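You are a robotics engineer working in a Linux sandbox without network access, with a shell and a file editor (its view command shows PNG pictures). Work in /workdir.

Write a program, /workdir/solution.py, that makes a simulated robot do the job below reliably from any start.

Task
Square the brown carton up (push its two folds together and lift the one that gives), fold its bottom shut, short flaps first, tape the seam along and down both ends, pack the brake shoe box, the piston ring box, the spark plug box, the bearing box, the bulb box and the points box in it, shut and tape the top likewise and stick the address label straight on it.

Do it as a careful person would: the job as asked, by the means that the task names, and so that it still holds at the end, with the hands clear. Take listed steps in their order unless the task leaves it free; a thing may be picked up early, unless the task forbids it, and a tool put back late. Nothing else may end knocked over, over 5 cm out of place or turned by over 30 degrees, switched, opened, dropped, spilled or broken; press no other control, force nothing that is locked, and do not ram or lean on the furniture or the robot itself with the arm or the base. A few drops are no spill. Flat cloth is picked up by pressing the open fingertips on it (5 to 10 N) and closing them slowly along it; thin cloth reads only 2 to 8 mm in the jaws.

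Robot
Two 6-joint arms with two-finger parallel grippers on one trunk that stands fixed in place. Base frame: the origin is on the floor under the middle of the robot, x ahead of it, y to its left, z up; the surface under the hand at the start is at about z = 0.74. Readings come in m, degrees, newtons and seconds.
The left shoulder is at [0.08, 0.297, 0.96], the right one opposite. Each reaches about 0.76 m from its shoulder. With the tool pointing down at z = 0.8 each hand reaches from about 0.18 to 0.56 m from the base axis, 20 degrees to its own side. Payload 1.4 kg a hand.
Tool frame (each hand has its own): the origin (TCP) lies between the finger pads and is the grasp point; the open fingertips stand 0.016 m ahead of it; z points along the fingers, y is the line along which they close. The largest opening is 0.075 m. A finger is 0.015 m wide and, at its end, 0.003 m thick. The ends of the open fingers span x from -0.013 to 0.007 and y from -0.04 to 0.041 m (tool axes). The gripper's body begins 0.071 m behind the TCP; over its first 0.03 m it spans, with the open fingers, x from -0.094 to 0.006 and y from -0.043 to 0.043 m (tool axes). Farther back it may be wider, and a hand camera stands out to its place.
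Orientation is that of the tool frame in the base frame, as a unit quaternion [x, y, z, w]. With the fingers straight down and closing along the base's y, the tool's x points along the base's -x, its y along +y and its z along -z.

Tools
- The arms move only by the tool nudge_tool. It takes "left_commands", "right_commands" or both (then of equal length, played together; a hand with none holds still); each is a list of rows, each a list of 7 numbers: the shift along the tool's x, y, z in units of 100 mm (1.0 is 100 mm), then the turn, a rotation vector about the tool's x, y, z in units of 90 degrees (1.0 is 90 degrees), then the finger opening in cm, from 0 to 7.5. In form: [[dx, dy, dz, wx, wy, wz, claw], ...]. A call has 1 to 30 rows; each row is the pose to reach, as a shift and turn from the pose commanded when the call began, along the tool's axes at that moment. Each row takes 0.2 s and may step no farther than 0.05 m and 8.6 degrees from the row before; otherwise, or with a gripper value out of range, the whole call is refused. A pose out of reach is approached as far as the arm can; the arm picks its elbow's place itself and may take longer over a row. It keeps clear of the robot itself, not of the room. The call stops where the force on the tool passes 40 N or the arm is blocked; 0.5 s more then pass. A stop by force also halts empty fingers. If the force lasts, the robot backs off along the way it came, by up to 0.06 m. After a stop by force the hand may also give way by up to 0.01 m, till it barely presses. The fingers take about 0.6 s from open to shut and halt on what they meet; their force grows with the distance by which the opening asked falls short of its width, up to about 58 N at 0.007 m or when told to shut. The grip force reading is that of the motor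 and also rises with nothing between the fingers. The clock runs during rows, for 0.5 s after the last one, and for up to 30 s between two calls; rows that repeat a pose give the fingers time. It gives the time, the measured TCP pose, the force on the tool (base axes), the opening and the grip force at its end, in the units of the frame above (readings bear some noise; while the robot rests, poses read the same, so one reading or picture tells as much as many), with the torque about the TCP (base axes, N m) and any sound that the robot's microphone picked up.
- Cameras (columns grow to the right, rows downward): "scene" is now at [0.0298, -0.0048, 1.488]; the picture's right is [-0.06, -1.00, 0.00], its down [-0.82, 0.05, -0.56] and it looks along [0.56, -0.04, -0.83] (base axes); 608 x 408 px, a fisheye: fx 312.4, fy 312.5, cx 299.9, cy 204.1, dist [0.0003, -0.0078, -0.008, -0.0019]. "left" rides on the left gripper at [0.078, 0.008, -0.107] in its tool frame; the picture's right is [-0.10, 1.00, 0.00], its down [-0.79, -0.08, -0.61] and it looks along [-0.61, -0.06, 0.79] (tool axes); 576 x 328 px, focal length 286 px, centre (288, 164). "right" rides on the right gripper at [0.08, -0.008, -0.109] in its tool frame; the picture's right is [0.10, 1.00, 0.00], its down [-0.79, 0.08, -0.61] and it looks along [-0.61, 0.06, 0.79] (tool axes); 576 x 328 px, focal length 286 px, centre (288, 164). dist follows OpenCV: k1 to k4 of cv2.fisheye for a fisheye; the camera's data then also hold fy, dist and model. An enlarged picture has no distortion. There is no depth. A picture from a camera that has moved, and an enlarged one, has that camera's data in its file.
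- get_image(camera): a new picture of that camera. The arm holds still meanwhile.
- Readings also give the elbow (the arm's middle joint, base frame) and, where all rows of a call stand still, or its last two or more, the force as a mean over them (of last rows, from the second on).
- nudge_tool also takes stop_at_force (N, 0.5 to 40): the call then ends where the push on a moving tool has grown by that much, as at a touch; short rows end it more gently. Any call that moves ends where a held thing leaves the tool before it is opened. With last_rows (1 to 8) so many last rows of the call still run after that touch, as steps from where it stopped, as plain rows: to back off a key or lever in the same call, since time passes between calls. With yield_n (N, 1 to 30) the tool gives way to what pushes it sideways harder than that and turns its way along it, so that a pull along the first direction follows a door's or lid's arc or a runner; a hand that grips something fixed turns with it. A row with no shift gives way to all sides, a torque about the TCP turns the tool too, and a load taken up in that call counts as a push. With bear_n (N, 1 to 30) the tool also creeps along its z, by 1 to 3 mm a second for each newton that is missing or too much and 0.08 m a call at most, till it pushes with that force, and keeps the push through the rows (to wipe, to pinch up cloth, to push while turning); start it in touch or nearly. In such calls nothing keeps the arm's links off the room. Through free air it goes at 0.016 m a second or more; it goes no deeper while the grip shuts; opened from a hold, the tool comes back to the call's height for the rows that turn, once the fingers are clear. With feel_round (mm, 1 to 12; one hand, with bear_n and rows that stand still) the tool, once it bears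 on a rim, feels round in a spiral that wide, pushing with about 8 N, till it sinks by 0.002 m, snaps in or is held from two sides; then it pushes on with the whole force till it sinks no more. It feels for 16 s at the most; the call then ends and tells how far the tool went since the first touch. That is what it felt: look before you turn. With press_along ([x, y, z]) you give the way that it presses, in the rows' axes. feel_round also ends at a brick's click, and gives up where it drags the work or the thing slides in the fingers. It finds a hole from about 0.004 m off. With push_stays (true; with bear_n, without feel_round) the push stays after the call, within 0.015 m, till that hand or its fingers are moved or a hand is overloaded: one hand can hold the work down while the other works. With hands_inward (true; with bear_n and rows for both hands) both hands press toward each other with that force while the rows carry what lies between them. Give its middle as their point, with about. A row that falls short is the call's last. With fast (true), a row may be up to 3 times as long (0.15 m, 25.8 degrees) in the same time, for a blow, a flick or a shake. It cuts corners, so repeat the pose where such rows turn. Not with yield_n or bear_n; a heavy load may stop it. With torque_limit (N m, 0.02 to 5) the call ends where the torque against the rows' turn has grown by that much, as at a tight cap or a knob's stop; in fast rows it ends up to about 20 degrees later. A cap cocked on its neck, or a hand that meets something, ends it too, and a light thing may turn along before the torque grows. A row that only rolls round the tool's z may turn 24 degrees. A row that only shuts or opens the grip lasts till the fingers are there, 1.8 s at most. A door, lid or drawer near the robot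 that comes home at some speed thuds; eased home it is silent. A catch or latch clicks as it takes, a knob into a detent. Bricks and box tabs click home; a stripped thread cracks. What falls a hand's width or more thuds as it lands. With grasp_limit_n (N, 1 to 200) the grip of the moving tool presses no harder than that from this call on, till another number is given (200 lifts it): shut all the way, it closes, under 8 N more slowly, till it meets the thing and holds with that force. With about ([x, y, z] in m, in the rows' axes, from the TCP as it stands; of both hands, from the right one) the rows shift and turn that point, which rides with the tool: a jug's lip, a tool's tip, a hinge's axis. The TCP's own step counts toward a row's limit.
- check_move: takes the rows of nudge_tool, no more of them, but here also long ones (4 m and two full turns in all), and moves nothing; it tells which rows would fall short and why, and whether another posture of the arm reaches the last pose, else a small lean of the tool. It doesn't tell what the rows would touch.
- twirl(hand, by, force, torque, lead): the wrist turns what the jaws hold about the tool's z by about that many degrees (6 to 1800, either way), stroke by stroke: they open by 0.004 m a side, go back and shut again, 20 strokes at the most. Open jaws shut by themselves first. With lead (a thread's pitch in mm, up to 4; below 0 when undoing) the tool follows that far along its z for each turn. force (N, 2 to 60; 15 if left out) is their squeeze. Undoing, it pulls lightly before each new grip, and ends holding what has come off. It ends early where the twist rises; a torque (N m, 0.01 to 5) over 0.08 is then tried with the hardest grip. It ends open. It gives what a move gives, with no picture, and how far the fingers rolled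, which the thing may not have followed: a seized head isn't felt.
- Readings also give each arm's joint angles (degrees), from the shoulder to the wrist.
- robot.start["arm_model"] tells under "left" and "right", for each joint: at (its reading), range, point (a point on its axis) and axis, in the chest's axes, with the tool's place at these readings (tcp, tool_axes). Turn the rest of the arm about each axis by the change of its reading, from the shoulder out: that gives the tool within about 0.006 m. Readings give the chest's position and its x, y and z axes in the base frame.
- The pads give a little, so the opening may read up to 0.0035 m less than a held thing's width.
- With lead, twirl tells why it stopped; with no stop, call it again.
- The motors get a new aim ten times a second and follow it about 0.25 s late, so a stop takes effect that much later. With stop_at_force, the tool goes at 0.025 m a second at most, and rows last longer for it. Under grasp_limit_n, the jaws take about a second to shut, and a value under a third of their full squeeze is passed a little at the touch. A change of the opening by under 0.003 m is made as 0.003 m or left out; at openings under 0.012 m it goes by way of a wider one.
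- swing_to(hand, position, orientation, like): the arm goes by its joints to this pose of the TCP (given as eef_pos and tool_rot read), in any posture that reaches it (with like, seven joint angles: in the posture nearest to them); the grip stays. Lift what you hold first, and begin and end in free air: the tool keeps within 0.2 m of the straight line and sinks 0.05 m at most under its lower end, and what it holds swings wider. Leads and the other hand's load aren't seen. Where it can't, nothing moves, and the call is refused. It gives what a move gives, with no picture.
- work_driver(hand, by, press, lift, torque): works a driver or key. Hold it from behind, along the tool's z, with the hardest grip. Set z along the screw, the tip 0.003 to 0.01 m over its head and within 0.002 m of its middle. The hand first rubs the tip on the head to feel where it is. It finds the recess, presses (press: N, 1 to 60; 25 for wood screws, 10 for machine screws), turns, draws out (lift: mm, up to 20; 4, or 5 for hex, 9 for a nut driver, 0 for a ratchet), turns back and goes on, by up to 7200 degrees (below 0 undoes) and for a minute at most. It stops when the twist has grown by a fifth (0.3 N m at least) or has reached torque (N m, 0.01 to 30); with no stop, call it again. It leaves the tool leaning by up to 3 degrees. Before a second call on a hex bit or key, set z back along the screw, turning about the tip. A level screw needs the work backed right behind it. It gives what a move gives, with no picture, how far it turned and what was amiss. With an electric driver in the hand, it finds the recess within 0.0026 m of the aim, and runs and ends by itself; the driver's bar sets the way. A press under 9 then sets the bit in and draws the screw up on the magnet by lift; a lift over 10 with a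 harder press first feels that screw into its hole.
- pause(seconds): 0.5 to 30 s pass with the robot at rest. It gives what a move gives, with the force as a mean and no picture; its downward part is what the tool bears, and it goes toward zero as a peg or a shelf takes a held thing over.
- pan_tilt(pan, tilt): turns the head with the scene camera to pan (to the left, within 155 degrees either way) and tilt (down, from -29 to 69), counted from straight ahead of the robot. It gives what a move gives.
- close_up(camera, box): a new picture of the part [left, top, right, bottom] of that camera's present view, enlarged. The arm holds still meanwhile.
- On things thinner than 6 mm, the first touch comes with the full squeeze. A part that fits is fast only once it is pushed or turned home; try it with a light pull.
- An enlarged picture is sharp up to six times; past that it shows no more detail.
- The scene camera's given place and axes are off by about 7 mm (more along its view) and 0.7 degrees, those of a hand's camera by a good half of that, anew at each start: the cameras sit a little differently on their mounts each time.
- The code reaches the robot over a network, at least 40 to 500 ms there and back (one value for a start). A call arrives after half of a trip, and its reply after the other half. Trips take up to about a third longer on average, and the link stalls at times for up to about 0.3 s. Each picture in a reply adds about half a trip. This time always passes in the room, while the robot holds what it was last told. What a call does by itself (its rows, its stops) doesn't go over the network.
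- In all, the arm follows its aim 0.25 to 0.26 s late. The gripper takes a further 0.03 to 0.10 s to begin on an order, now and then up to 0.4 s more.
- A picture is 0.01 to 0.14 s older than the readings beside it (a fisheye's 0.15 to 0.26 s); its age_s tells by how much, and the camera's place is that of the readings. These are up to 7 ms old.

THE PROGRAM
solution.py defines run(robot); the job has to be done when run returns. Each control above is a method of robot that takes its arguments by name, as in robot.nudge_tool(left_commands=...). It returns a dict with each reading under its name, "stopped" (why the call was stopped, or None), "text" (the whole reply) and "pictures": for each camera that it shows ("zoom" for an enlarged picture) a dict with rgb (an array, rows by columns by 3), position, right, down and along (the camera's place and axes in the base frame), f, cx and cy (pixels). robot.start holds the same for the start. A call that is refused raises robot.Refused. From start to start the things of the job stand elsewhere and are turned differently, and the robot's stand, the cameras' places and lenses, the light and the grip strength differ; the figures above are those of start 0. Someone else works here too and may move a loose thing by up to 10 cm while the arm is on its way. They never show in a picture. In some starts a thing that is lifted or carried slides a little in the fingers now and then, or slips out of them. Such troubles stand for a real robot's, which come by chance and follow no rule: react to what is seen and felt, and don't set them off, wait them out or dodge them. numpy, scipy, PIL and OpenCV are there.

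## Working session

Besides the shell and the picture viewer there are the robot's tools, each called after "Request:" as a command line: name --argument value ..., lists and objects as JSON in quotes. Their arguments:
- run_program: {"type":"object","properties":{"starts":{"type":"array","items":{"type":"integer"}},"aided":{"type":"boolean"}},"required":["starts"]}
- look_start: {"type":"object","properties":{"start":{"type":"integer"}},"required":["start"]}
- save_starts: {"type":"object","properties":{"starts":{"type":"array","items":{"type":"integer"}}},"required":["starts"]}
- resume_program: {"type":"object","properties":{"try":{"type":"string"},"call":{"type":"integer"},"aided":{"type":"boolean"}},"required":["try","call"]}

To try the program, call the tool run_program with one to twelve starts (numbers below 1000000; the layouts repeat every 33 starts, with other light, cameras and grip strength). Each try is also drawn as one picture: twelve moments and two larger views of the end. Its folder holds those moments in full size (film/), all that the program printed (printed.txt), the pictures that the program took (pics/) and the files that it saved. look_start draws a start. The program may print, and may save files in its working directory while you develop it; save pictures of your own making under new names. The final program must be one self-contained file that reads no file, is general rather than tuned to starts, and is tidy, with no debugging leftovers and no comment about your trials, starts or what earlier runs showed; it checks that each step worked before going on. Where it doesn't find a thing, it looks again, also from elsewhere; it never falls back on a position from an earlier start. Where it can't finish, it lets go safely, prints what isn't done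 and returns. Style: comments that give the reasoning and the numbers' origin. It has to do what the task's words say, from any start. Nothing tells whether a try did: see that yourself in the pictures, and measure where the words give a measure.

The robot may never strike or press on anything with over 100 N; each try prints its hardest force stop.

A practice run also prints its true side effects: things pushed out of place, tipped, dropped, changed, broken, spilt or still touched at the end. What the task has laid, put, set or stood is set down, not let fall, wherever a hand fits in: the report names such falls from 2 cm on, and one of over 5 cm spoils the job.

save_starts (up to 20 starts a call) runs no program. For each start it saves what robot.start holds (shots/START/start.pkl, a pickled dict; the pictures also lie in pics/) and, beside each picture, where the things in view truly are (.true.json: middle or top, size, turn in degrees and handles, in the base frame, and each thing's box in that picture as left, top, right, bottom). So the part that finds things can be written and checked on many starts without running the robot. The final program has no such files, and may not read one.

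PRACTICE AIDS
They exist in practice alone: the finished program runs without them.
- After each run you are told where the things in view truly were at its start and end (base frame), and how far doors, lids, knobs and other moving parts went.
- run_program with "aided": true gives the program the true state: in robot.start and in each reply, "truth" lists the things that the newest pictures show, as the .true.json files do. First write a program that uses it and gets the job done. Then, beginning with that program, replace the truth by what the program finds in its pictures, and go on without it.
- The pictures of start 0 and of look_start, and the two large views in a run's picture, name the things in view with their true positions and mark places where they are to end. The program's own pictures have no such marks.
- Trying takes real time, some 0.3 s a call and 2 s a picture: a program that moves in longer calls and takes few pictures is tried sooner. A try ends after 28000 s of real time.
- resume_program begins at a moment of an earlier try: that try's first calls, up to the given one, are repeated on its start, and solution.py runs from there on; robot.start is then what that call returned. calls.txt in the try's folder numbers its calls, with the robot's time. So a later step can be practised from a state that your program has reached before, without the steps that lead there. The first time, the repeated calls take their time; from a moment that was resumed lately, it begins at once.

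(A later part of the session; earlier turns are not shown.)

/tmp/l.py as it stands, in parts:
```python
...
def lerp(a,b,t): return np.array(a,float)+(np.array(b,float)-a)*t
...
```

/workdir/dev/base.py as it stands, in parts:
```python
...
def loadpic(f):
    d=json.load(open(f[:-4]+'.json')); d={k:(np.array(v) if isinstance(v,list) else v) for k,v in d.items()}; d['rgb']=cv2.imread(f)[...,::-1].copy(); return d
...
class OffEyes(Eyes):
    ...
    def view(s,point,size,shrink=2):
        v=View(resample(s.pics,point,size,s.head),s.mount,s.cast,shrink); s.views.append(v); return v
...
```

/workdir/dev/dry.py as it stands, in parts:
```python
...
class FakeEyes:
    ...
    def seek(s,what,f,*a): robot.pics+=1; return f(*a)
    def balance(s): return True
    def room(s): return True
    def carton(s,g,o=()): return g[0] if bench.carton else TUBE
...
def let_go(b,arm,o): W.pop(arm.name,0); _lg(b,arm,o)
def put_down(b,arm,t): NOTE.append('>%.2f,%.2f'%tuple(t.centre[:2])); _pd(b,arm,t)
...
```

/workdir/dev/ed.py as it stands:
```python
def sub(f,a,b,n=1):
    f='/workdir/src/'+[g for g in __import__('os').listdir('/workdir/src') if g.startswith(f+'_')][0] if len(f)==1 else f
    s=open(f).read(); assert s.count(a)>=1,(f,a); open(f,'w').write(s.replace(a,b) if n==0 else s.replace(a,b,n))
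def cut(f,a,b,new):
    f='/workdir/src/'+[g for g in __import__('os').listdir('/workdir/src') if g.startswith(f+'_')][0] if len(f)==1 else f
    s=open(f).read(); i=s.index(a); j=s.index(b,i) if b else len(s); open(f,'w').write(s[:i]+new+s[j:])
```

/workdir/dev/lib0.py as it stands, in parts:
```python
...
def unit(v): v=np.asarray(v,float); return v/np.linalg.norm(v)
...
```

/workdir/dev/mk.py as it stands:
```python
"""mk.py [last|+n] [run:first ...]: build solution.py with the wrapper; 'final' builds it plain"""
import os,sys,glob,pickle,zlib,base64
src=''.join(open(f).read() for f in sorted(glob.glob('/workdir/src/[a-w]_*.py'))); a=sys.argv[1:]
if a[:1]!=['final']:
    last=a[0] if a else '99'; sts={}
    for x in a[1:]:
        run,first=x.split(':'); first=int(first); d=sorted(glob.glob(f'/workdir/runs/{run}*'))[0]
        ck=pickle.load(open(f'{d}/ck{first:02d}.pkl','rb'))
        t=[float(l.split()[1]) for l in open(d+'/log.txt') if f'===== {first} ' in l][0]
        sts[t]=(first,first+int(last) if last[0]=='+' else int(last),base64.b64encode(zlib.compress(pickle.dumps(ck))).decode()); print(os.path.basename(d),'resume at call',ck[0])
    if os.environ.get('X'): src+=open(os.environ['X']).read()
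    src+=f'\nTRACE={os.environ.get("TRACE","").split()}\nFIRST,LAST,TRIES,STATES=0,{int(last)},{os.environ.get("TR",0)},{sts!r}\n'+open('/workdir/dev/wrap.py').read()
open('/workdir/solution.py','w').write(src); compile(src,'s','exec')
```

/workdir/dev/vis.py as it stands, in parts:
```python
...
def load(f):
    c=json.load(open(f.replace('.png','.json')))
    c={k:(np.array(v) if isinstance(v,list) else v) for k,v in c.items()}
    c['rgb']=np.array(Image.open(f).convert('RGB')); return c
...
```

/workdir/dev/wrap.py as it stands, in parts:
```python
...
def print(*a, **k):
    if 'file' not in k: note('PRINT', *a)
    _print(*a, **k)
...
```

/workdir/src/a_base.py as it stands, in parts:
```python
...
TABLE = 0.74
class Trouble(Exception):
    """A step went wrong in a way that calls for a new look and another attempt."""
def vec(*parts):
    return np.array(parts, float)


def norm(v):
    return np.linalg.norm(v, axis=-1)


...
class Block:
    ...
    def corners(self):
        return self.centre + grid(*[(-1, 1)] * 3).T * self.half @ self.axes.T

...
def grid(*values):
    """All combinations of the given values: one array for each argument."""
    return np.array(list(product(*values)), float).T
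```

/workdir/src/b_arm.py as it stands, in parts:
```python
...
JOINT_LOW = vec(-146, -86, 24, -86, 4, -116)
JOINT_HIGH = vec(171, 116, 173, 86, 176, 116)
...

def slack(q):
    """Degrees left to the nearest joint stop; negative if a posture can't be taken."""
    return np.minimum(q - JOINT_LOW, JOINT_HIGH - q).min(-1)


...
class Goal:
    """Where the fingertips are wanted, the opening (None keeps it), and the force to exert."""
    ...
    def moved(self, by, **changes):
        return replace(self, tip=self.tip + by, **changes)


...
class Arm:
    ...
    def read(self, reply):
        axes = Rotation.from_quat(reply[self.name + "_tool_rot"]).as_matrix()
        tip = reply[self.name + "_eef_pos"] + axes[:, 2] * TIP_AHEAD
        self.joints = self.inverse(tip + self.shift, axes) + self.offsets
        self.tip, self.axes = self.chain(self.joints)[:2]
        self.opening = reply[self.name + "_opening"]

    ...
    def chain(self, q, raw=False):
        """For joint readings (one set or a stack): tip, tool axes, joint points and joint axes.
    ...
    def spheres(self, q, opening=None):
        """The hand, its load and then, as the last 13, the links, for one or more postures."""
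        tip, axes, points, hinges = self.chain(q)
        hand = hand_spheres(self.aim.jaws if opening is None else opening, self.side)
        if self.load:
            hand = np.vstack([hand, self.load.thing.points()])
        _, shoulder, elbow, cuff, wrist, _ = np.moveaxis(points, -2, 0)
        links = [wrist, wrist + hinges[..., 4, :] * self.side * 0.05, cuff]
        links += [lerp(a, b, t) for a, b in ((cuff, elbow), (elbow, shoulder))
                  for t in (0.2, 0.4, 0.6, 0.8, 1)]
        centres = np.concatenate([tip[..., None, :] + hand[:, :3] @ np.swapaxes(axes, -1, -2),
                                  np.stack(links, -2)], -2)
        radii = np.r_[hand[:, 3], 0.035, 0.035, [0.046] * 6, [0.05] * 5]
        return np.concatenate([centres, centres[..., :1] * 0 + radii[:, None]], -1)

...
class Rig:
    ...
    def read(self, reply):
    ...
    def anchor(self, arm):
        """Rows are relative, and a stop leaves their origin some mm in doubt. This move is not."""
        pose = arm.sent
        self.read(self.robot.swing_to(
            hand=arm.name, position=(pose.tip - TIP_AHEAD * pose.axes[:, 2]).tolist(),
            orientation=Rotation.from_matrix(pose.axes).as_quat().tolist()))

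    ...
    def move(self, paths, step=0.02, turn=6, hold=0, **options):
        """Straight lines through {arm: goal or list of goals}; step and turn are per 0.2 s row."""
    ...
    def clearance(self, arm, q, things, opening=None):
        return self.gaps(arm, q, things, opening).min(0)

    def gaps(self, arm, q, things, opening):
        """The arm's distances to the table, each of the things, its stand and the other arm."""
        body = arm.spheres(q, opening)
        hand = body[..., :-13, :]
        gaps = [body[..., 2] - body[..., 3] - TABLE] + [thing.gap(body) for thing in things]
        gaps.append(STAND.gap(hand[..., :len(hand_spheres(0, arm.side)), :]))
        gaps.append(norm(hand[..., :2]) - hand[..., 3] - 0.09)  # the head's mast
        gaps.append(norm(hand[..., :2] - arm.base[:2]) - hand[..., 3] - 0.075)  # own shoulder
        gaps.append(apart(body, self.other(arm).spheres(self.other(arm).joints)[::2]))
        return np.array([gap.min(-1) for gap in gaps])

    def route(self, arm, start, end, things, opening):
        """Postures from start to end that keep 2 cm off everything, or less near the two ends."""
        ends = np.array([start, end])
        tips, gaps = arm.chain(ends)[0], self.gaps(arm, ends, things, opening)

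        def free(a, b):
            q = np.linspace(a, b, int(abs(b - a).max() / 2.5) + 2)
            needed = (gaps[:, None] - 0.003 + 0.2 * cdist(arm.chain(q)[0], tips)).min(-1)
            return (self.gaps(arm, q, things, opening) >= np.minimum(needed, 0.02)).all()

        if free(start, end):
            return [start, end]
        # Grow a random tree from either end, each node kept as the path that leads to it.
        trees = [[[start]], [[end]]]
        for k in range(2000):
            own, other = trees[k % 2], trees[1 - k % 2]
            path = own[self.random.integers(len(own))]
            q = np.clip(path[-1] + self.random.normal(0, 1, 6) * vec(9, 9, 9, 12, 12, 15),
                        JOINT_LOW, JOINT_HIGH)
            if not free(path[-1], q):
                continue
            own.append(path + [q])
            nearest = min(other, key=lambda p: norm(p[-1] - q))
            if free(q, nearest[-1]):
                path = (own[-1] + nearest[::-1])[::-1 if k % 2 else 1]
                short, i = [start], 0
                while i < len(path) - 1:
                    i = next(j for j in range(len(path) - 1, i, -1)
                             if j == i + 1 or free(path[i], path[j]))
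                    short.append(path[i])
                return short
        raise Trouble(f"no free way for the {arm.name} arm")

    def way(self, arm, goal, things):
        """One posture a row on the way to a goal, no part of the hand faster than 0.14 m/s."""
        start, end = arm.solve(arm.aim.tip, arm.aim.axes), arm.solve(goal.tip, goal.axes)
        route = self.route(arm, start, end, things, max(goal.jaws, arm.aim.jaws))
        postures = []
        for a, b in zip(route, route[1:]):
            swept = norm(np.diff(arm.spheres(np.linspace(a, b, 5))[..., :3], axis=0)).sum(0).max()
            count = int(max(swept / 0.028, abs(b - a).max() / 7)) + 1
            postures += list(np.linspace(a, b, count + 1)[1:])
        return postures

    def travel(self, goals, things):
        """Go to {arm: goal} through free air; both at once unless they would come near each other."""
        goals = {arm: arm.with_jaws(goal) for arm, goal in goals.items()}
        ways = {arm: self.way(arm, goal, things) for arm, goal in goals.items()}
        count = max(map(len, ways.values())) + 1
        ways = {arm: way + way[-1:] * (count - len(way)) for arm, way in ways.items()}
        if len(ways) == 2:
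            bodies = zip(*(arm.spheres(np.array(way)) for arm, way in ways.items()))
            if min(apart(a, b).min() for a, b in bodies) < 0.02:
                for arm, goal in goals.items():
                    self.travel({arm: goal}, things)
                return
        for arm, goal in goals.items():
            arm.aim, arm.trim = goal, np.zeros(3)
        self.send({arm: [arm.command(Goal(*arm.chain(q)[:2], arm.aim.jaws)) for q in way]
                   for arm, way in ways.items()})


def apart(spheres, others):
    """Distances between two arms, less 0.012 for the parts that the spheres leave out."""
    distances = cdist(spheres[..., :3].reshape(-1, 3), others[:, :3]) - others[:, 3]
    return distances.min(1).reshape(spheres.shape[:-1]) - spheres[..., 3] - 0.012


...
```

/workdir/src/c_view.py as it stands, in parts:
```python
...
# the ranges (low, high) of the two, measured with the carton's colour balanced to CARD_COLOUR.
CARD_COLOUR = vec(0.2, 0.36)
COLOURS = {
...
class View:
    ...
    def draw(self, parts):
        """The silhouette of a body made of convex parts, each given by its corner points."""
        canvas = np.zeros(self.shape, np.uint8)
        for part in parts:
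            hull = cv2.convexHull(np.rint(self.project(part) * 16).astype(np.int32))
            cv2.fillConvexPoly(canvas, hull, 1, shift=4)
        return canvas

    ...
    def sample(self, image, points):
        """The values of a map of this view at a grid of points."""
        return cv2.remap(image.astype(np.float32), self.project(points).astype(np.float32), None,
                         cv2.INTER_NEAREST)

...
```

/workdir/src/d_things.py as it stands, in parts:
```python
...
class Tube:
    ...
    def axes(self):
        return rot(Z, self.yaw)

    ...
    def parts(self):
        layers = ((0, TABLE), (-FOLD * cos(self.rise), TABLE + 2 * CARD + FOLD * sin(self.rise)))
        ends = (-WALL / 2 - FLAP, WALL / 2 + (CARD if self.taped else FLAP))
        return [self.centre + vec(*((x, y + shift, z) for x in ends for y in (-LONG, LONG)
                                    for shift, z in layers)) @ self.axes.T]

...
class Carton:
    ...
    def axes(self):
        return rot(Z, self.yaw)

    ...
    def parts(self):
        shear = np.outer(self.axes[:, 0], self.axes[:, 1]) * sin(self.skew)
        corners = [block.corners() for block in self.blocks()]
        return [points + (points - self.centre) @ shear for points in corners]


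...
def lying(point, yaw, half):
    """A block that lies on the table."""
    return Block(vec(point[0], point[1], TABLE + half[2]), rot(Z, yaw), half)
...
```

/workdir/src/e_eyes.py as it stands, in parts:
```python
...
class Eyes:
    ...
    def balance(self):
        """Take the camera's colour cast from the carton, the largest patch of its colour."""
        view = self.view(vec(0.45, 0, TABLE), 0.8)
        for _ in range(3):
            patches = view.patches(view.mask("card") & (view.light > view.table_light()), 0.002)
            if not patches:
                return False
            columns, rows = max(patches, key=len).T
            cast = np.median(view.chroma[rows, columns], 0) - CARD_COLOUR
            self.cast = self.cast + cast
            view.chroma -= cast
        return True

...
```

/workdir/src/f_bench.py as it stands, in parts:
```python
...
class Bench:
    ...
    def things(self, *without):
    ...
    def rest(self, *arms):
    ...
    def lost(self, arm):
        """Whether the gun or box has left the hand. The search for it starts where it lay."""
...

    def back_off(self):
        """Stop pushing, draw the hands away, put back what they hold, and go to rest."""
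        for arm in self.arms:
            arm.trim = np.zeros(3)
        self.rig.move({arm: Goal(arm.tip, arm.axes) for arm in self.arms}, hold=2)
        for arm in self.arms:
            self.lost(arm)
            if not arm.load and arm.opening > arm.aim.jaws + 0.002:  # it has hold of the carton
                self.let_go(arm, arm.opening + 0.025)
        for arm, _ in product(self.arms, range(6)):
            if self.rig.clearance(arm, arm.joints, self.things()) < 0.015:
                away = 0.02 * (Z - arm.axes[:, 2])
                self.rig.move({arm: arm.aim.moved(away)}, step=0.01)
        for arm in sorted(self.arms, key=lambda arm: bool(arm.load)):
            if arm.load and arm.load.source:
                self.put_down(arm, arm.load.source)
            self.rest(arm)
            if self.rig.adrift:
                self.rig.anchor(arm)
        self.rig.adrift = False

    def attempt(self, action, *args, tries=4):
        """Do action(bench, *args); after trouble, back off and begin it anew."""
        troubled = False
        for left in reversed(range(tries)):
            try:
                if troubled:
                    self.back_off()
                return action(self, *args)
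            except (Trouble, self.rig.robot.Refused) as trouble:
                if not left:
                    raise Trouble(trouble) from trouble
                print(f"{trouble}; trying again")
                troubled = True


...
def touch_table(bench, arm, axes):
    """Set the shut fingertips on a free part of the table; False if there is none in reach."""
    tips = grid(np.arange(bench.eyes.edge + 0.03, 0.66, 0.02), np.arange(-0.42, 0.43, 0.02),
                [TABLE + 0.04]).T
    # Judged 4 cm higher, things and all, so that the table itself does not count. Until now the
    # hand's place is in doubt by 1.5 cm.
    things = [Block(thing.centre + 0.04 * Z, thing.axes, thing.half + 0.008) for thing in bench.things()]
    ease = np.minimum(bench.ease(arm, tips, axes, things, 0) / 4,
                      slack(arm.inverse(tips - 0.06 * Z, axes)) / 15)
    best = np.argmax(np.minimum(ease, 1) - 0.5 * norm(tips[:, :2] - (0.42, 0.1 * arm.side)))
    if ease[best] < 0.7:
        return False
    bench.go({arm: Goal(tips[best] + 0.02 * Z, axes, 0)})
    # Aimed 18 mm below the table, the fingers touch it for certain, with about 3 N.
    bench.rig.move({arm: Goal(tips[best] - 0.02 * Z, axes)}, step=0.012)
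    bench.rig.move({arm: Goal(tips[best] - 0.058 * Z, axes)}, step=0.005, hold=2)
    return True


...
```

Request:
resume_program --try "106_start36" --call 240 --aided true

```text
start 36: the program ran to its end; ended at 454 s after 15 calls; force stops 0; side effects: none; picture: runs/108_start36/film.png
truly, at the start (base frame, m): brake shoe box middle [0.549, 0.357, 0.758], turned 19.0 degrees; brown carton inside top [0.33, -0.066, 0.818], turned -84.0 degrees; piston ring box middle [0.587, -0.079, 0.749], turned -34.0 degrees; spark plug box middle [0.572, 0.099, 0.753], turned 75.0 degrees; bearing box middle [0.323, 0.129, 0.751], turned -61.0 degrees; bulb box middle [0.381, 0.272, 0.759], turned 143.0 degrees; points box middle [0.636, 0.175, 0.752], turned -84.0 degrees; address label middle [0.489, -0.538, 0.815], turned -86.0 degrees; brown carton back wall middle [0.389, -0.211, 0.751], turned to 178.0 degrees (shut 90.0, open 0.0); steel plate middle [0.393, 0.54, 0.753], turned -80.0 degrees; brown carton back bottom flap middle [0.301, -0.22, 0.751], turned to 0.0 degrees (shut 90.0, open 0.0); brown carton back top flap middle [0.478, -0.202, 0.751], turned to 0.0 degrees (shut 90.0, open 0.0); brown carton front bottom flap middle [0.286, -0.07, 0.742], turned to 0.0 degrees (shut 90.0, open 0.0); plate rest middle [0.468, 0.54, 0.746], turned -90.0 degrees; brown carton left wall middle [0.371, -0.027, 0.748], turned to 2.0 degrees (shut 90.0, open 0.0); brown carton left bottom flap middle [0.286, -0.035, 0.748], turned to 0.0 degrees (shut 90.0, open 0.0)
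truly, at the end (base frame, m): brown carton middle [0.355, -0.017, 0.866], turned -52.0 degrees; brake shoe box middle [0.549, 0.357, 0.758], turned 19.0 degrees; brown carton inside top [0.416, 0.03, 0.911], turned -52.0 degrees; piston ring box middle [0.285, 0.447, 0.749], turned 89.0 degrees; spark plug box middle [0.333, 0.378, 0.753], turned 12.0 degrees; bearing box middle [0.424, 0.379, 0.751], turned 12.0 degrees; bulb box middle [0.364, 0.283, 0.759], turned 158.0 degrees; points box middle [0.51, 0.415, 0.752], turned 13.0 degrees; address label middle [0.489, -0.538, 0.815], turned -86.0 degrees; brown carton back wall middle [0.481, 0.072, 0.866], turned to 92.6 degrees (shut 90.0, open 0.0); brown carton back bottom flap middle [0.48, 0.071, 0.955], turned to 1.2 degrees (shut 90.0, open 0.0); brown carton back top flap middle [0.48, 0.071, 0.778], turned to 0.7 degrees (shut 90.0, open 0.0); brown carton left bottom flap middle [0.372, 0.085, 0.909], turned to 95.7 degrees (shut 90.0, open 0.0); brown carton right bottom flap middle [0.464, -0.03, 0.91], turned to 95.1 degrees (shut 90.0, open 0.0); brown carton left wall middle [0.35, 0.116, 0.866], turned to 87.4 degrees (shut 90.0, open 0.0); brown carton left top flap middle [0.35, 0.116, 0.782], turned to -0.0 degrees (shut 90.0, open 0.0)
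truly, parts that move: brown carton back wall turns from 90 (shut) to 0 (open) degrees: 178 at the start, 45 to 178 on the way, 92.6 at the end; brown carton back bottom flap turns from 90 (shut) to 0 (open) degrees: 0 at the start, -1.5 to 3.2 on the way, 1.2 at the end; brown carton back top flap turns from 90 (shut) to 0 (open) degrees: 0 at the start, 0 to 0.8 on the way, 0.7 at the end; brown carton front bottom flap turns from 90 (shut) to 0 (open) degrees: 0 at the start, -0.5 to 0 on the way, -0.1 at the end; brown carton left wall turns from 90 (shut) to 0 (open) degrees: 2 at the start, 2 to 135 on the way, 87.4 at the end; brown carton left bottom flap turns from 90 (shut) to 0 (open) degrees: 0 at the start, 0 to 160 on the way, 95.7 at the end; brown carton left top flap turns from 90 (shut) to 0 (open) degrees: 0 at the start, 0 to 0 on the way, -0 at the end; brown carton front top flap turns from 90 (shut) to 0 (open) degrees: 0 at the start, 0 to 1.1 on the way, 0.3 at the end
calls 232 t 453.7 real 304
```

```bash
cd /workdir/dev; W=300 ./l 107 | grep -v TRUE
```

```text
ls: cannot access '/workdir/runs/107*': No such file or directory
awk: fatal: cannot open file `/log.txt' for reading: No such file or directory
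```

```bash
cd /workdir/dev; W=300 ./l 108 | grep -v TRUE; cat > s_.py <<'E'
exec(open('base.py').read())
rows=[]
for d in sorted(glob.glob('/workdir/shots/*')):
    p=loadpic(d+'/pics/000_scene.png'); T={t['name']:t for t in json.load(open(d+'/pics/000_scene.true.json'))}
    e=OffEyes([p],p); v=e.view(vec(.45,0,TABLE),.8)
    cs=[t for n,t in T.items() if n.startswith('brown carton') and n.endswith(('flap','wall'))]
    P=np.array([[t['centre'] for t in cs]]); 
    if not len(cs): continue
    c=np.array([v.sample(v.chroma[...,k],P)[0] for k in (0,1)]).T; c=np.median(c[c[:,1]>np.median(c[:,1])-0.03],0)
    G=grid(np.arange(.36,.62,.005),np.arange(-.25,.4,.005),[TABLE]).T[None]
    w=np.array([v.sample(v.chroma[...,k],G)[0] for k in (0,1)]).T
    rows.append((int(d.split('/')[-1]),*(c-CARD_COLOUR),*(np.median(w,0)-c+CARD_COLOUR)))
R=np.array(rows); print(len(R),R.mean(0),R.std(0),R.min(0),R.max(0)); print(R[abs(R[:,1:3]).max(1)>0.07])
E
python s_.py
```

```text
231 450.8 ===== 5 folding the long bottom flaps real 302
231 450.8 J [5.391 45.592 81.354 39.465 17.257 -72.257] [63.612 8.154 114.682 -57.153 90.812 4.594] apart 0.05762799100039072 -6 -74 [0.252 0.282 1.148 0.046] [0.288 0.192 1.212 0.]
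231 450.8 right [1. 0. 0.] every row is in reach
231 450.8 right [-1. -0. -0.] every row is in reach
231 450.8 right [0. 1. 0.] every row is in reach
231 450.8 right [-0. -1. -0.] every row is in reach
231 450.8 right [0. 0. 1.] every row is in reach
231 450.8 right [-0. -0. -1.] right hand would fall short: row 1 (row 1: the arm would meet the other arm; short by 0.02 m and 0.0 degrees; 
231 450.8 left [1. 0. 0.] left hand would fall short: row 1 (row 1: the arm would meet the other arm; short by 0.02 m and 0.0 degrees; n
231 450.8 left [-1. -0. -0.] every row is in reach
231 450.8 left [0. 1. 0.] every row is in reach
231 450.8 left [-0. -1. -0.] left hand would fall short: row 1 (row 1: the arm would meet the other arm; short by 0.02 m and 0.0 degrees; n
231 450.8 left [0. 0. 1.] left hand would fall short: row 1 (row 1: the arm would meet the other arm; short by 0.019 m and 0.0 degrees; 
231 450.8 left [-0. -0. -1.] every row is in reach
232 453.7 J [5.402 45.692 81.127 39.871 17.234 -72.65] [0.296 0.445 80.815 44.229 90.704 0.32] apart 0.43036623973539145 -43 -21 [0.481 0.14 0.995 0.] [0.423 -0.256 1.185 0.]
232 453.7 END real 304Traceback (most recent call last):
  File "/workdir/dev/s_.py", line 4, in <module>
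    p=loadpic(d+'/pics/000_scene.png'); T={t['name']:t for t in json.load(open(d+'/pics/000_scene.true.json'))}
                                           ~^^^^^^^^
TypeError: string indices must be integers, not 'str'
```

```bash
cd /workdir/dev; sed -i "s/for t in json.load(open(d+'\/pics\/000_scene.true.json'))}/for t in [x for v in json.load(open(d+'\/pics\/000_scene.true.json')).values() if isinstance(v,list) for x in v if isinstance(x,dict)]}/" s_.py; python s_.py; n=$(grep -m1 "===== 4" ../runs/106_start37/log.txt | awk '{print $1}'); ./l 106_start37 $n $((n+36)) | cut -c1-150
```

```text
53 [390.906  -0.012  -0.048   0.165   0.204] [481.647   0.044   0.067   0.038   0.064] [ 0.    -0.188 -0.365  0.092  0.139] [1019.       0.057    0.016    0.335    0.509]
[[1007.      -0.1     -0.2      0.241    0.338]
 [  25.      -0.053   -0.095    0.191    0.25 ]
 [  31.      -0.188   -0.365    0.326    0.489]
 [   7.      -0.176   -0.335    0.335    0.509]]
202 384.7 carton Carton [0.443 0.036 11.5 -3.375 -8.75 -5. 0. -2.5] T[0.443 0.045 0.866] y10 t90
202 384.7 ===== 4 folding the short bottom flaps real 368
202 384.7 > fold_short_flaps
203 384.7 carton Carton [0.443 0.035 11.75 -3.75 -8.75 -5. -1.25 -2.5] T[0.443 0.045 0.866] y10 t90
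205 391.7 l [0.397 0.155 1.005] e[-1 1 -2] r1 o40.0 r [0.446 -0.094 1.007] e[-1 -1 0] r1 o40.0 
206 392.8 l [0.396 0.154 1.005] e[-1 0 -2] r0 o40.0 r [0.446 -0.093 1.007] e[0 0 0] r1 o40.0 
207 393.8 l [0.396 0.154 1.005] e[-1 0 -2] r0 o40.0 r [0.446 -0.092 1.007] e[0 0 0] r1 o40.0 
208 394.9 l [0.396 0.154 1.007] e[-1 0 -1] r0 o40.0 r [0.446 -0.092 1.007] e[0 0 0] r1 o40.0 
209 394.9 carton Carton [0.443 0.036 12. -3.938 -8.75 -5. -1.25 -2.5] T[0.443 0.045 0.866] y10 t90
210 396.6 l [0.4 0.141 0.991] e[0 -1 8] r1 o40.0 r [0.445 -0.079 0.988] e[1 2 5] r1 o40.0 
211 397.7 l [0.399 0.141 0.985] e[-1 -1 2] r1 o40.0 r [0.444 -0.079 0.981] e[0 1 -1] r0 o40.0 
213 405.3 l [0.409 0.122 0.86] e[0 10 -2] r1 F5 r [0.457 -0.019 0.936] e[15 30 74] r12 F5 o19.8 
213 405.3 PRINT a short flap is caught in the jaws; trying again
214 407.4 l [0.411 0.117 0.862] e[2 -5 2] r1 r [0.462 -0.021 0.967] e[5 -2 30] r4 o8.5 
215 409.2 r [0.461 -0.02 0.951] e[4 -2 15] r2 o33.6 
216 410.7 l [0.404 0.12 0.894] e[-2 -2 -6] r1 
217 412.2 l [0.401 0.122 0.933] e[-2 0 -7] r1 
218 413.7 l [0.4 0.122 0.975] e[-1 0 -5] r1 
220 422.5 ===== 4 folding the short bottom flaps real 403
220 422.5 > fold_short_flaps
221 422.5 carton Carton [0.448 0.06 11.25 -3.188 -20. 7.5 11.25 8.75] T[0.457 0.069 0.866] y10 t90
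223 427.3 l [0.424 0.169 1.022] e[-2 0 -3] r0 o60.3 r [0.469 -0.051 1.026] e[0 -1 1] r1 o59.6 
224 428.4 l [0.424 0.169 1.022] e[-2 0 -3] r0 o60.3 r [0.469 -0.05 1.025] e[-1 -1 0] r1 o59.6 
225 429.5 l [0.426 0.169 1.025] e[0 0 0] r1 o60.3 r [0.469 -0.05 1.025] e[-1 -1 0] r1 o59.6 
226 429.5 carton Carton [0.448 0.06 11.25 -3.75 -20. 7.5 11.25 8.75] T[0.457 0.069 0.866] y10 t90
227 431.6 l [0.427 0.169 0.962] e[1 0 -3] r0 o60.3 r [0.473 -0.047 0.965] e[4 3 0] r0 o59.6 
228 432.7 l [0.427 0.168 0.964] e[1 -1 -1] r0 o60.3 r [0.472 -0.048 0.963] e[3 1 -2] r1 o59.6 
229 433.8 l [0.427 0.168 0.964] e[1 -1 -1] r0 o60.3 r [0.47 -0.05 0.963] e[1 0 -2] r0 o59.6 
230 434.9 l [0.427 0.169 0.965] e[1 0 0] r0 o60.3 r [0.47 -0.05 0.963] e[1 0 -2] r0 o59.6 
231 436.0 l [0.427 0.169 0.966] e[1 0 1] r0 o60.3 r [0.47 -0.05 0.963] e[0 -1 -2] r0 o59.6 
232 439.9 l [0.427 0.169 0.966] e[1 0 1] r0 r [0.466 -0.05 0.962] e[-3 -1 -3] r1 
233 441.9 l [0.423 0.143 0.98] e[-2 3 3] r0 r [0.46 -0.079 0.975] e[-5 1 -2] r1 
234 443.0 l [0.423 0.141 0.978] e[-3 2 1] r0 r [0.461 -0.08 0.975] e[-4 0 -2] r1 
235 444.1 l [0.425 0.141 0.976] e[-1 1 -1] r0 r [0.465 -0.08 0.98] e[0 0 3] r0 
236 445.2 l [0.425 0.14 0.977] e[0 0 0] r0 r [0.465 -0.08 0.98] e[0 0 3] r0 
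237 446.9 l [0.428 0.139 0.966] e[2 -1 5] r1 r [0.465 -0.08 0.964] e[0 0 3] r0 
238 448.9 l [0.428 0.139 0.965] e[2 -1 4] r1 o40.0 r [0.464 -0.08 0.964] e[0 0 3] r0 o40.0 
```

```bash
cd /workdir/dev; cat > e_.py <<'E'
exec(open('/workdir/dev/ed.py').read())
# colour cast
sub('e','''        """Take the camera's colour cast from the carton, the largest patch of its colour."""
        view = self.view(vec(0.45, 0, TABLE), 0.8)
        for _ in range(3):
''','''        """Take the camera's colour cast from the table, and then more exactly from the carton."""
        view = self.view(vec(0.45, 0, TABLE), 0.8)
        table = view.draw(lying((0.48, 0.08), 0, vec(0.12, 0.34, 0)).parts()) > 0
        cast = np.percentile(view.chroma[table], 40, axis=0) - WOOD_COLOUR
        for _ in range(4):
            self.cast = self.cast + cast
            view.chroma -= cast
''')
sub('e','''            self.cast = self.cast + cast
            view.chroma -= cast
        return True''','''        return True''')
sub('c','CARD_COLOUR = vec(0.2, 0.36)','CARD_COLOUR, WOOD_COLOUR = vec(0.2, 0.36), vec(0.18, 0.2)')
# arms
sub('b','''        links = [wrist, wrist + hinges[..., 4, :] * self.side * 0.05, cuff]
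        links += [lerp(a, b, t) for a, b in ((cuff, elbow), (elbow, shoulder))''','''        bend = elbow + 0.06 * np.cross(unit(cuff - elbow), hinges[..., 2, :])  # the forearm's kink
        links = [wrist, wrist + hinges[..., 4, :] * self.side * 0.05, cuff, elbow]
        links += [lerp(a, b, t) for a, b in ((cuff, bend), (elbow, shoulder))''')
sub('b','[0.046] * 6','[0.046] * 7')
sub('b','as the last 13,','as the last 14,')
sub('b','body[..., :-13, :]','body[..., :-14, :]')
cut('b','    def route(self','    def way(self','''    def route(self, arm, start, end, things, opening):
        """Postures from start to end that keep 2 cm off everything and 6 cm off the other arm, or
        less near the two ends."""
        ends = np.array([start, end])
        tips, gaps = arm.chain(ends)[0], self.gaps(arm, ends, things, opening)
        margins = np.r_[[0.02] * (len(gaps) - 1), ARMS_APART][:, None]

        def free(*corners):
            q = np.vstack([np.linspace(a, b, int(abs(b - a).max() / 2.5) + 2)
                           for a, b in zip(corners, corners[1:])])
            needed = (gaps[:, None] - 0.003 + 0.2 * cdist(arm.chain(q)[0], tips)).min(-1)
            return (self.gaps(arm, q, things, opening) >= np.minimum(needed, margins)).all()

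        if free(start, end):
            return [start, end]
        # Grow a random tree from either end, each node kept as the path that leads to it.
        trees = [[[start]], [[end]]]
        for k in range(2000):
            own, other = trees[k % 2], trees[1 - k % 2]
            path = own[self.random.integers(len(own))]
            q = np.clip(path[-1] + self.random.normal(0, 1, 6) * vec(9, 9, 9, 12, 12, 15),
                        JOINT_LOW, JOINT_HIGH)
            if free(path[-1], q):
                own.append(path + [q])
                nearest = min(other, key=lambda p: norm(p[-1] - q))
                if free(q, nearest[-1]):
                    return tightened((own[-1] + nearest[::-1])[::-1 if k % 2 else 1], free)
        raise Trouble(f"no free way for the {arm.name} arm")

''')
sub('b','''            if min(apart(a, b).min() for a, b in bodies) < 0.02:
''','''            gaps = [apart(a, b).min() for a, b in bodies]
            if min(gaps) < min(ARMS_APART, gaps[0], gaps[-1]) - 0.003:
''')
sub('b','def apart(spheres, others):','''def tightened(path, free):
    """A path with its needless corners left out, and the others drawn in, joint by joint."""
    for share in (1, 0.5, 0.25):
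        for k in range(len(path) - 2, 0, -1):
            before, after = path[k - 1], path[k + 1]
            if free(before, after):
                del path[k]
                continue
            for joint in np.eye(6):
                nearer = lerp(path[k], (before + after) / 2, share * joint)
                if free(before, nearer, after):
                    path[k] = nearer
    return path


def apart(spheres, others):''')
sub('b','\n\n\ndef slack(q):','\nARMS_APART = 0.06  # the robot stops a hand that comes within about 0.03 of the other arm\'s links\n\n\ndef slack(q):')
sub('f','grid(np.arange(bench.eyes.edge + 0.03, 0.66, 0.02), np.arange(-0.42, 0.43, 0.02),\n                [TABLE + 0.04]).T','grid(np.arange(max(bench.eyes.edge + 0.03, 0.3), 0.66, 0.02),\n                np.arange(-0.42, 0.43, 0.02), [TABLE + 0.04]).T')
cut('f','    def back_off(self):','    def attempt','''    def back_off(self):
        """Stop pushing, draw the hands away, put back what they hold, and go to rest."""
        rig = self.rig
        for arm in self.arms:
            arm.trim = np.zeros(3)
        with suppress(Trouble):
            rig.move({arm: Goal(arm.tip, arm.axes) for arm in self.arms}, hold=2)
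        for arm in self.arms:
            self.lost(arm)
            if not arm.load and arm.opening > arm.aim.jaws + 0.002:  # it has hold of the carton
                self.let_go(arm, arm.opening + 0.025)
        for arm, _ in product(self.arms, range(6)):
            if rig.clearance(arm, arm.joints, self.things()) < 0.015:
                with suppress(Trouble):
                    rig.move({arm: arm.aim.moved(0.02 * (Z - arm.axes[:, 2]))}, step=0.01)
        for arm in self.arms:
            if not arm.load:
                with suppress(Trouble):  # it may get through once the other one is out of its way
                    self.rest(arm)
        for arm in self.arms:
            if arm.load and arm.load.source:
                self.put_down(arm, arm.load.source)
        self.rest()
        if rig.adrift:
            for arm in self.arms:
                rig.anchor(arm)
        rig.adrift = False

''')
E
python e_.py; grep -n "13" ../src/*.py | grep -v "0\.[0-9]*13\|13[0-9]\|13\.[0-9]" | cut -c1-120; cat tr; TRACE="fold_short_flaps" TR=1 python mk.py +1 106_start37:4
```

```text
../src/e_eyes.py:112:        shift = max(grid(*[np.linspace(-0.03, 0.03, 13)] * 2).T,
#!/bin/bash
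# tr RUN [FROM [TO]]: traced log, one line per move
d=$(ls -d /workdir/runs/$1*|head -1); awk -v a=${2:-0} -v b=${3:-99999} '$1>=a && $1<=b' $d/log.txt | grep -v " TRUE " | sed 's/(the readings are from.*//; s/| T.*//; s/ o0\.[0-9]//g; s/  */ /g; s/\[ /[/g; s/ \]/]/g; s/\([lr]\) \[[-0-9. ]*\] e/\1/g; s/0\./\./g' | awk '{ if ($3 ~ /^(T\[|ROLLER|f$)/) {$1="";$2=""; printf "%s", $0} else printf "\n%s", $0 }' | sed 's/  */ /g' | cut -c1-${W:-230}
106_start37 resume at call 202
```

Request:
resume_program --try "106_start37" --call 202 --aided true

```text
start 37: the program ran to its end; ended at 432 s after 55 calls; force stops 0; side effects: none; picture: runs/109_start37/film.png
truly, at the start (base frame, m): brake shoe box middle [0.725, 0.493, 0.758], turned 98.0 degrees; brown carton inside top [0.483, 0.155, 0.818], turned -90.0 degrees; piston ring box middle [0.717, 0.002, 0.749], turned 22.0 degrees; spark plug box middle [0.578, 0.334, 0.753], turned 83.0 degrees; bearing box middle [0.688, 0.346, 0.751], turned -96.0 degrees; bulb box middle [0.42, 0.503, 0.759], turned -20.0 degrees; points box middle [0.414, 0.425, 0.752], turned 125.0 degrees; address label middle [0.643, -0.325, 0.815], turned -90.0 degrees; brown carton left bottom flap middle [0.443, 0.19, 0.748], turned to 0.0 degrees (shut 90.0, open 0.0); brown carton back bottom flap middle [0.439, 0.005, 0.751], turned to 0.0 degrees (shut 90.0, open 0.0); brown carton front bottom flap middle [0.439, 0.155, 0.742], turned to 0.0 degrees (shut 90.0, open 0.0); brown carton right bottom flap middle [0.443, -0.03, 0.744], turned to -0.0 degrees (shut 90.0, open 0.0); brown carton left wall middle [0.528, 0.19, 0.748], turned to 2.0 degrees (shut 90.0, open 0.0); brown carton back wall middle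 [0.528, 0.005, 0.751], turned to 178.0 degrees (shut 90.0, open 0.0); brown carton left top flap middle [0.613, 0.19, 0.748], turned to 0.0 degrees (shut 90.0, open 0.0); brown carton front top flap middle [0.617, 0.155, 0.742], turned to 0.0 degrees (shut 90.0, open 0.0)
truly, at the end (base frame, m): brown carton middle [0.368, 0.023, 0.866], turned -79.0 degrees; brake shoe box middle [0.725, 0.493, 0.758], turned 98.0 degrees; brown carton inside top [0.443, 0.037, 0.911], turned -79.0 degrees; spark plug box middle [0.515, 0.479, 0.753], turned 13.0 degrees; bearing box middle [0.688, 0.346, 0.751], turned -96.0 degrees; bulb box middle [0.42, 0.503, 0.759], turned -20.0 degrees; points box middle [0.414, 0.425, 0.752], turned 125.0 degrees; address label middle [0.643, -0.325, 0.815], turned -90.0 degrees; brown carton right bottom flap middle [0.46, -0.039, 0.905], turned to 102.9 degrees (shut 90.0, open 0.0); brown carton right wall middle [0.465, -0.076, 0.866], turned to 87.4 degrees (shut 90.0, open 0.0); brown carton left wall middle [0.422, 0.144, 0.866], turned to 87.4 degrees (shut 90.0, open 0.0); brown carton left bottom flap middle [0.428, 0.107, 0.905], turned to 102.5 degrees (shut 90.0, open 0.0); brown carton front bottom flap middle [0.367, 0.023, 0.955], turned to -0.6 degrees (shut 90.0, open 0.0); brown carton back bottom flap middle [0.521, 0.046, 0.955], turned to -1.5 degrees (shut 90.0, open 0.0); red tape gun middle [0.562, -0.198, 0.769], turned 5.0 degrees; label feeder middle [0.669, -0.325, 0.777], turned -90.0 degrees
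truly, parts that move: brown carton left bottom flap turns from 90 (shut) to 0 (open) degrees: 0 at the start, 0 to 158.9 on the way, 102.5 at the end; brown carton back bottom flap turns from 90 (shut) to 0 (open) degrees: 0 at the start, -3 to 0.4 on the way, -1.5 at the end; brown carton front bottom flap turns from 90 (shut) to 0 (open) degrees: 0 at the start, -1.6 to 0.7 on the way, -0.6 at the end; brown carton right bottom flap turns from 90 (shut) to 0 (open) degrees: -0 at the start, -0 to 156.1 on the way, 102.9 at the end; brown carton left wall turns from 90 (shut) to 0 (open) degrees: 2 at the start, 2 to 135 on the way, 87.4 at the end; brown carton back wall turns from 90 (shut) to 0 (open) degrees: 178 at the start, 45 to 178 on the way, 92.6 at the end; brown carton left top flap turns from 90 (shut) to 0 (open) degrees: 0 at the start, -0.1 to 0.1 on the way, -0.1 at the end; brown carton front top flap turns from 90 (shut) to 0 (open) degrees: 0 at the start, 0 to 2.1 on the way, 1.5 at the end
calls 257 t 431.3 real 279
```

```bash
cd /workdir/dev; T=1 W=400 ./l 109 | grep -A1 "F5" | grep -v "^--" | sed 's/| T.*//; s/ f \[.*//' | paste - - | cut -c1-230
```

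```text
220 399.6 l [0.399 0.12 0.985] e[-4 -5 0] r2 F5 o40.3 r [0.438 -0.06 0.984] e[-3 4 0] r2 F5 o40.3 	221 399.6 T[0.442 0.042 0.867] y12 t90
222 401.1 l [0.406 0.112 0.975] e[-1 4 -7] r0 F5 o40.3 r [0.436 -0.05 0.98] e[-1 -3 -1] r0 F5 o40.0 	223 401.1 T[0.442 0.042 0.866] y12 t90
224 402.6 l [0.408 0.098 0.966] e[-2 5 -7] r1 F5 o37.3 r [0.435 -0.037 0.971] e[0 -5 -1] r1 F5 o37.3 	225 402.6 T[0.442 0.042 0.866] y12 t90
226 404.1 l [0.41 0.089 0.954] e[-3 6 -5] r1 F5 o33.4 r [0.434 -0.027 0.959] e[1 -6 0] r1 F5 o33.4 	227 404.1 T[0.442 0.042 0.866] y12 t90
228 405.6 l [0.413 0.081 0.938] e[-2 7 -6] r1 F5 o33.4 r [0.433 -0.019 0.942] e[1 -7 -2] r1 F5 o33.1 	229 405.6 T[0.443 0.042 0.866] y12 t90
230 407.2 l [0.414 0.079 0.917] e[-3 9 -9] r2 F5 o33.4 r [0.433 -0.017 0.919] e[1 -10 -7] r2 F5 o33.1 	231 407.2 T[0.442 0.041 0.866] y12 t90
232 408.9 l [0.413 0.087 0.895] e[-2 5 -9] r1 F5 o6.4 r [0.435 -0.026 0.896] e[-1 -7 -8] r1 F5 o6.2 	233 408.9 T[0.442 0.041 0.866] y12 t90
234 410.4 l [0.411 0.098 0.878] e[-2 8 -8] r1 F5 r [0.438 -0.037 0.88] e[0 -10 -7] r1 F5 	235 410.4 T[0.442 0.041 0.866] y12 t90
236 411.9 l [0.407 0.111 0.865] e[-4 11 -8] r2 F5 r [0.44 -0.047 0.872] e[0 -10 -1] r1 F5 	237 411.9 T[0.442 0.041 0.866] y12 t90
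238 413.4 l [0.405 0.117 0.863] e[-4 5 1] r1 F5 r [0.442 -0.056 0.87] e[-1 -6 8] r0 F5 	239 413.4 T[0.441 0.041 0.866] y12 t90
```

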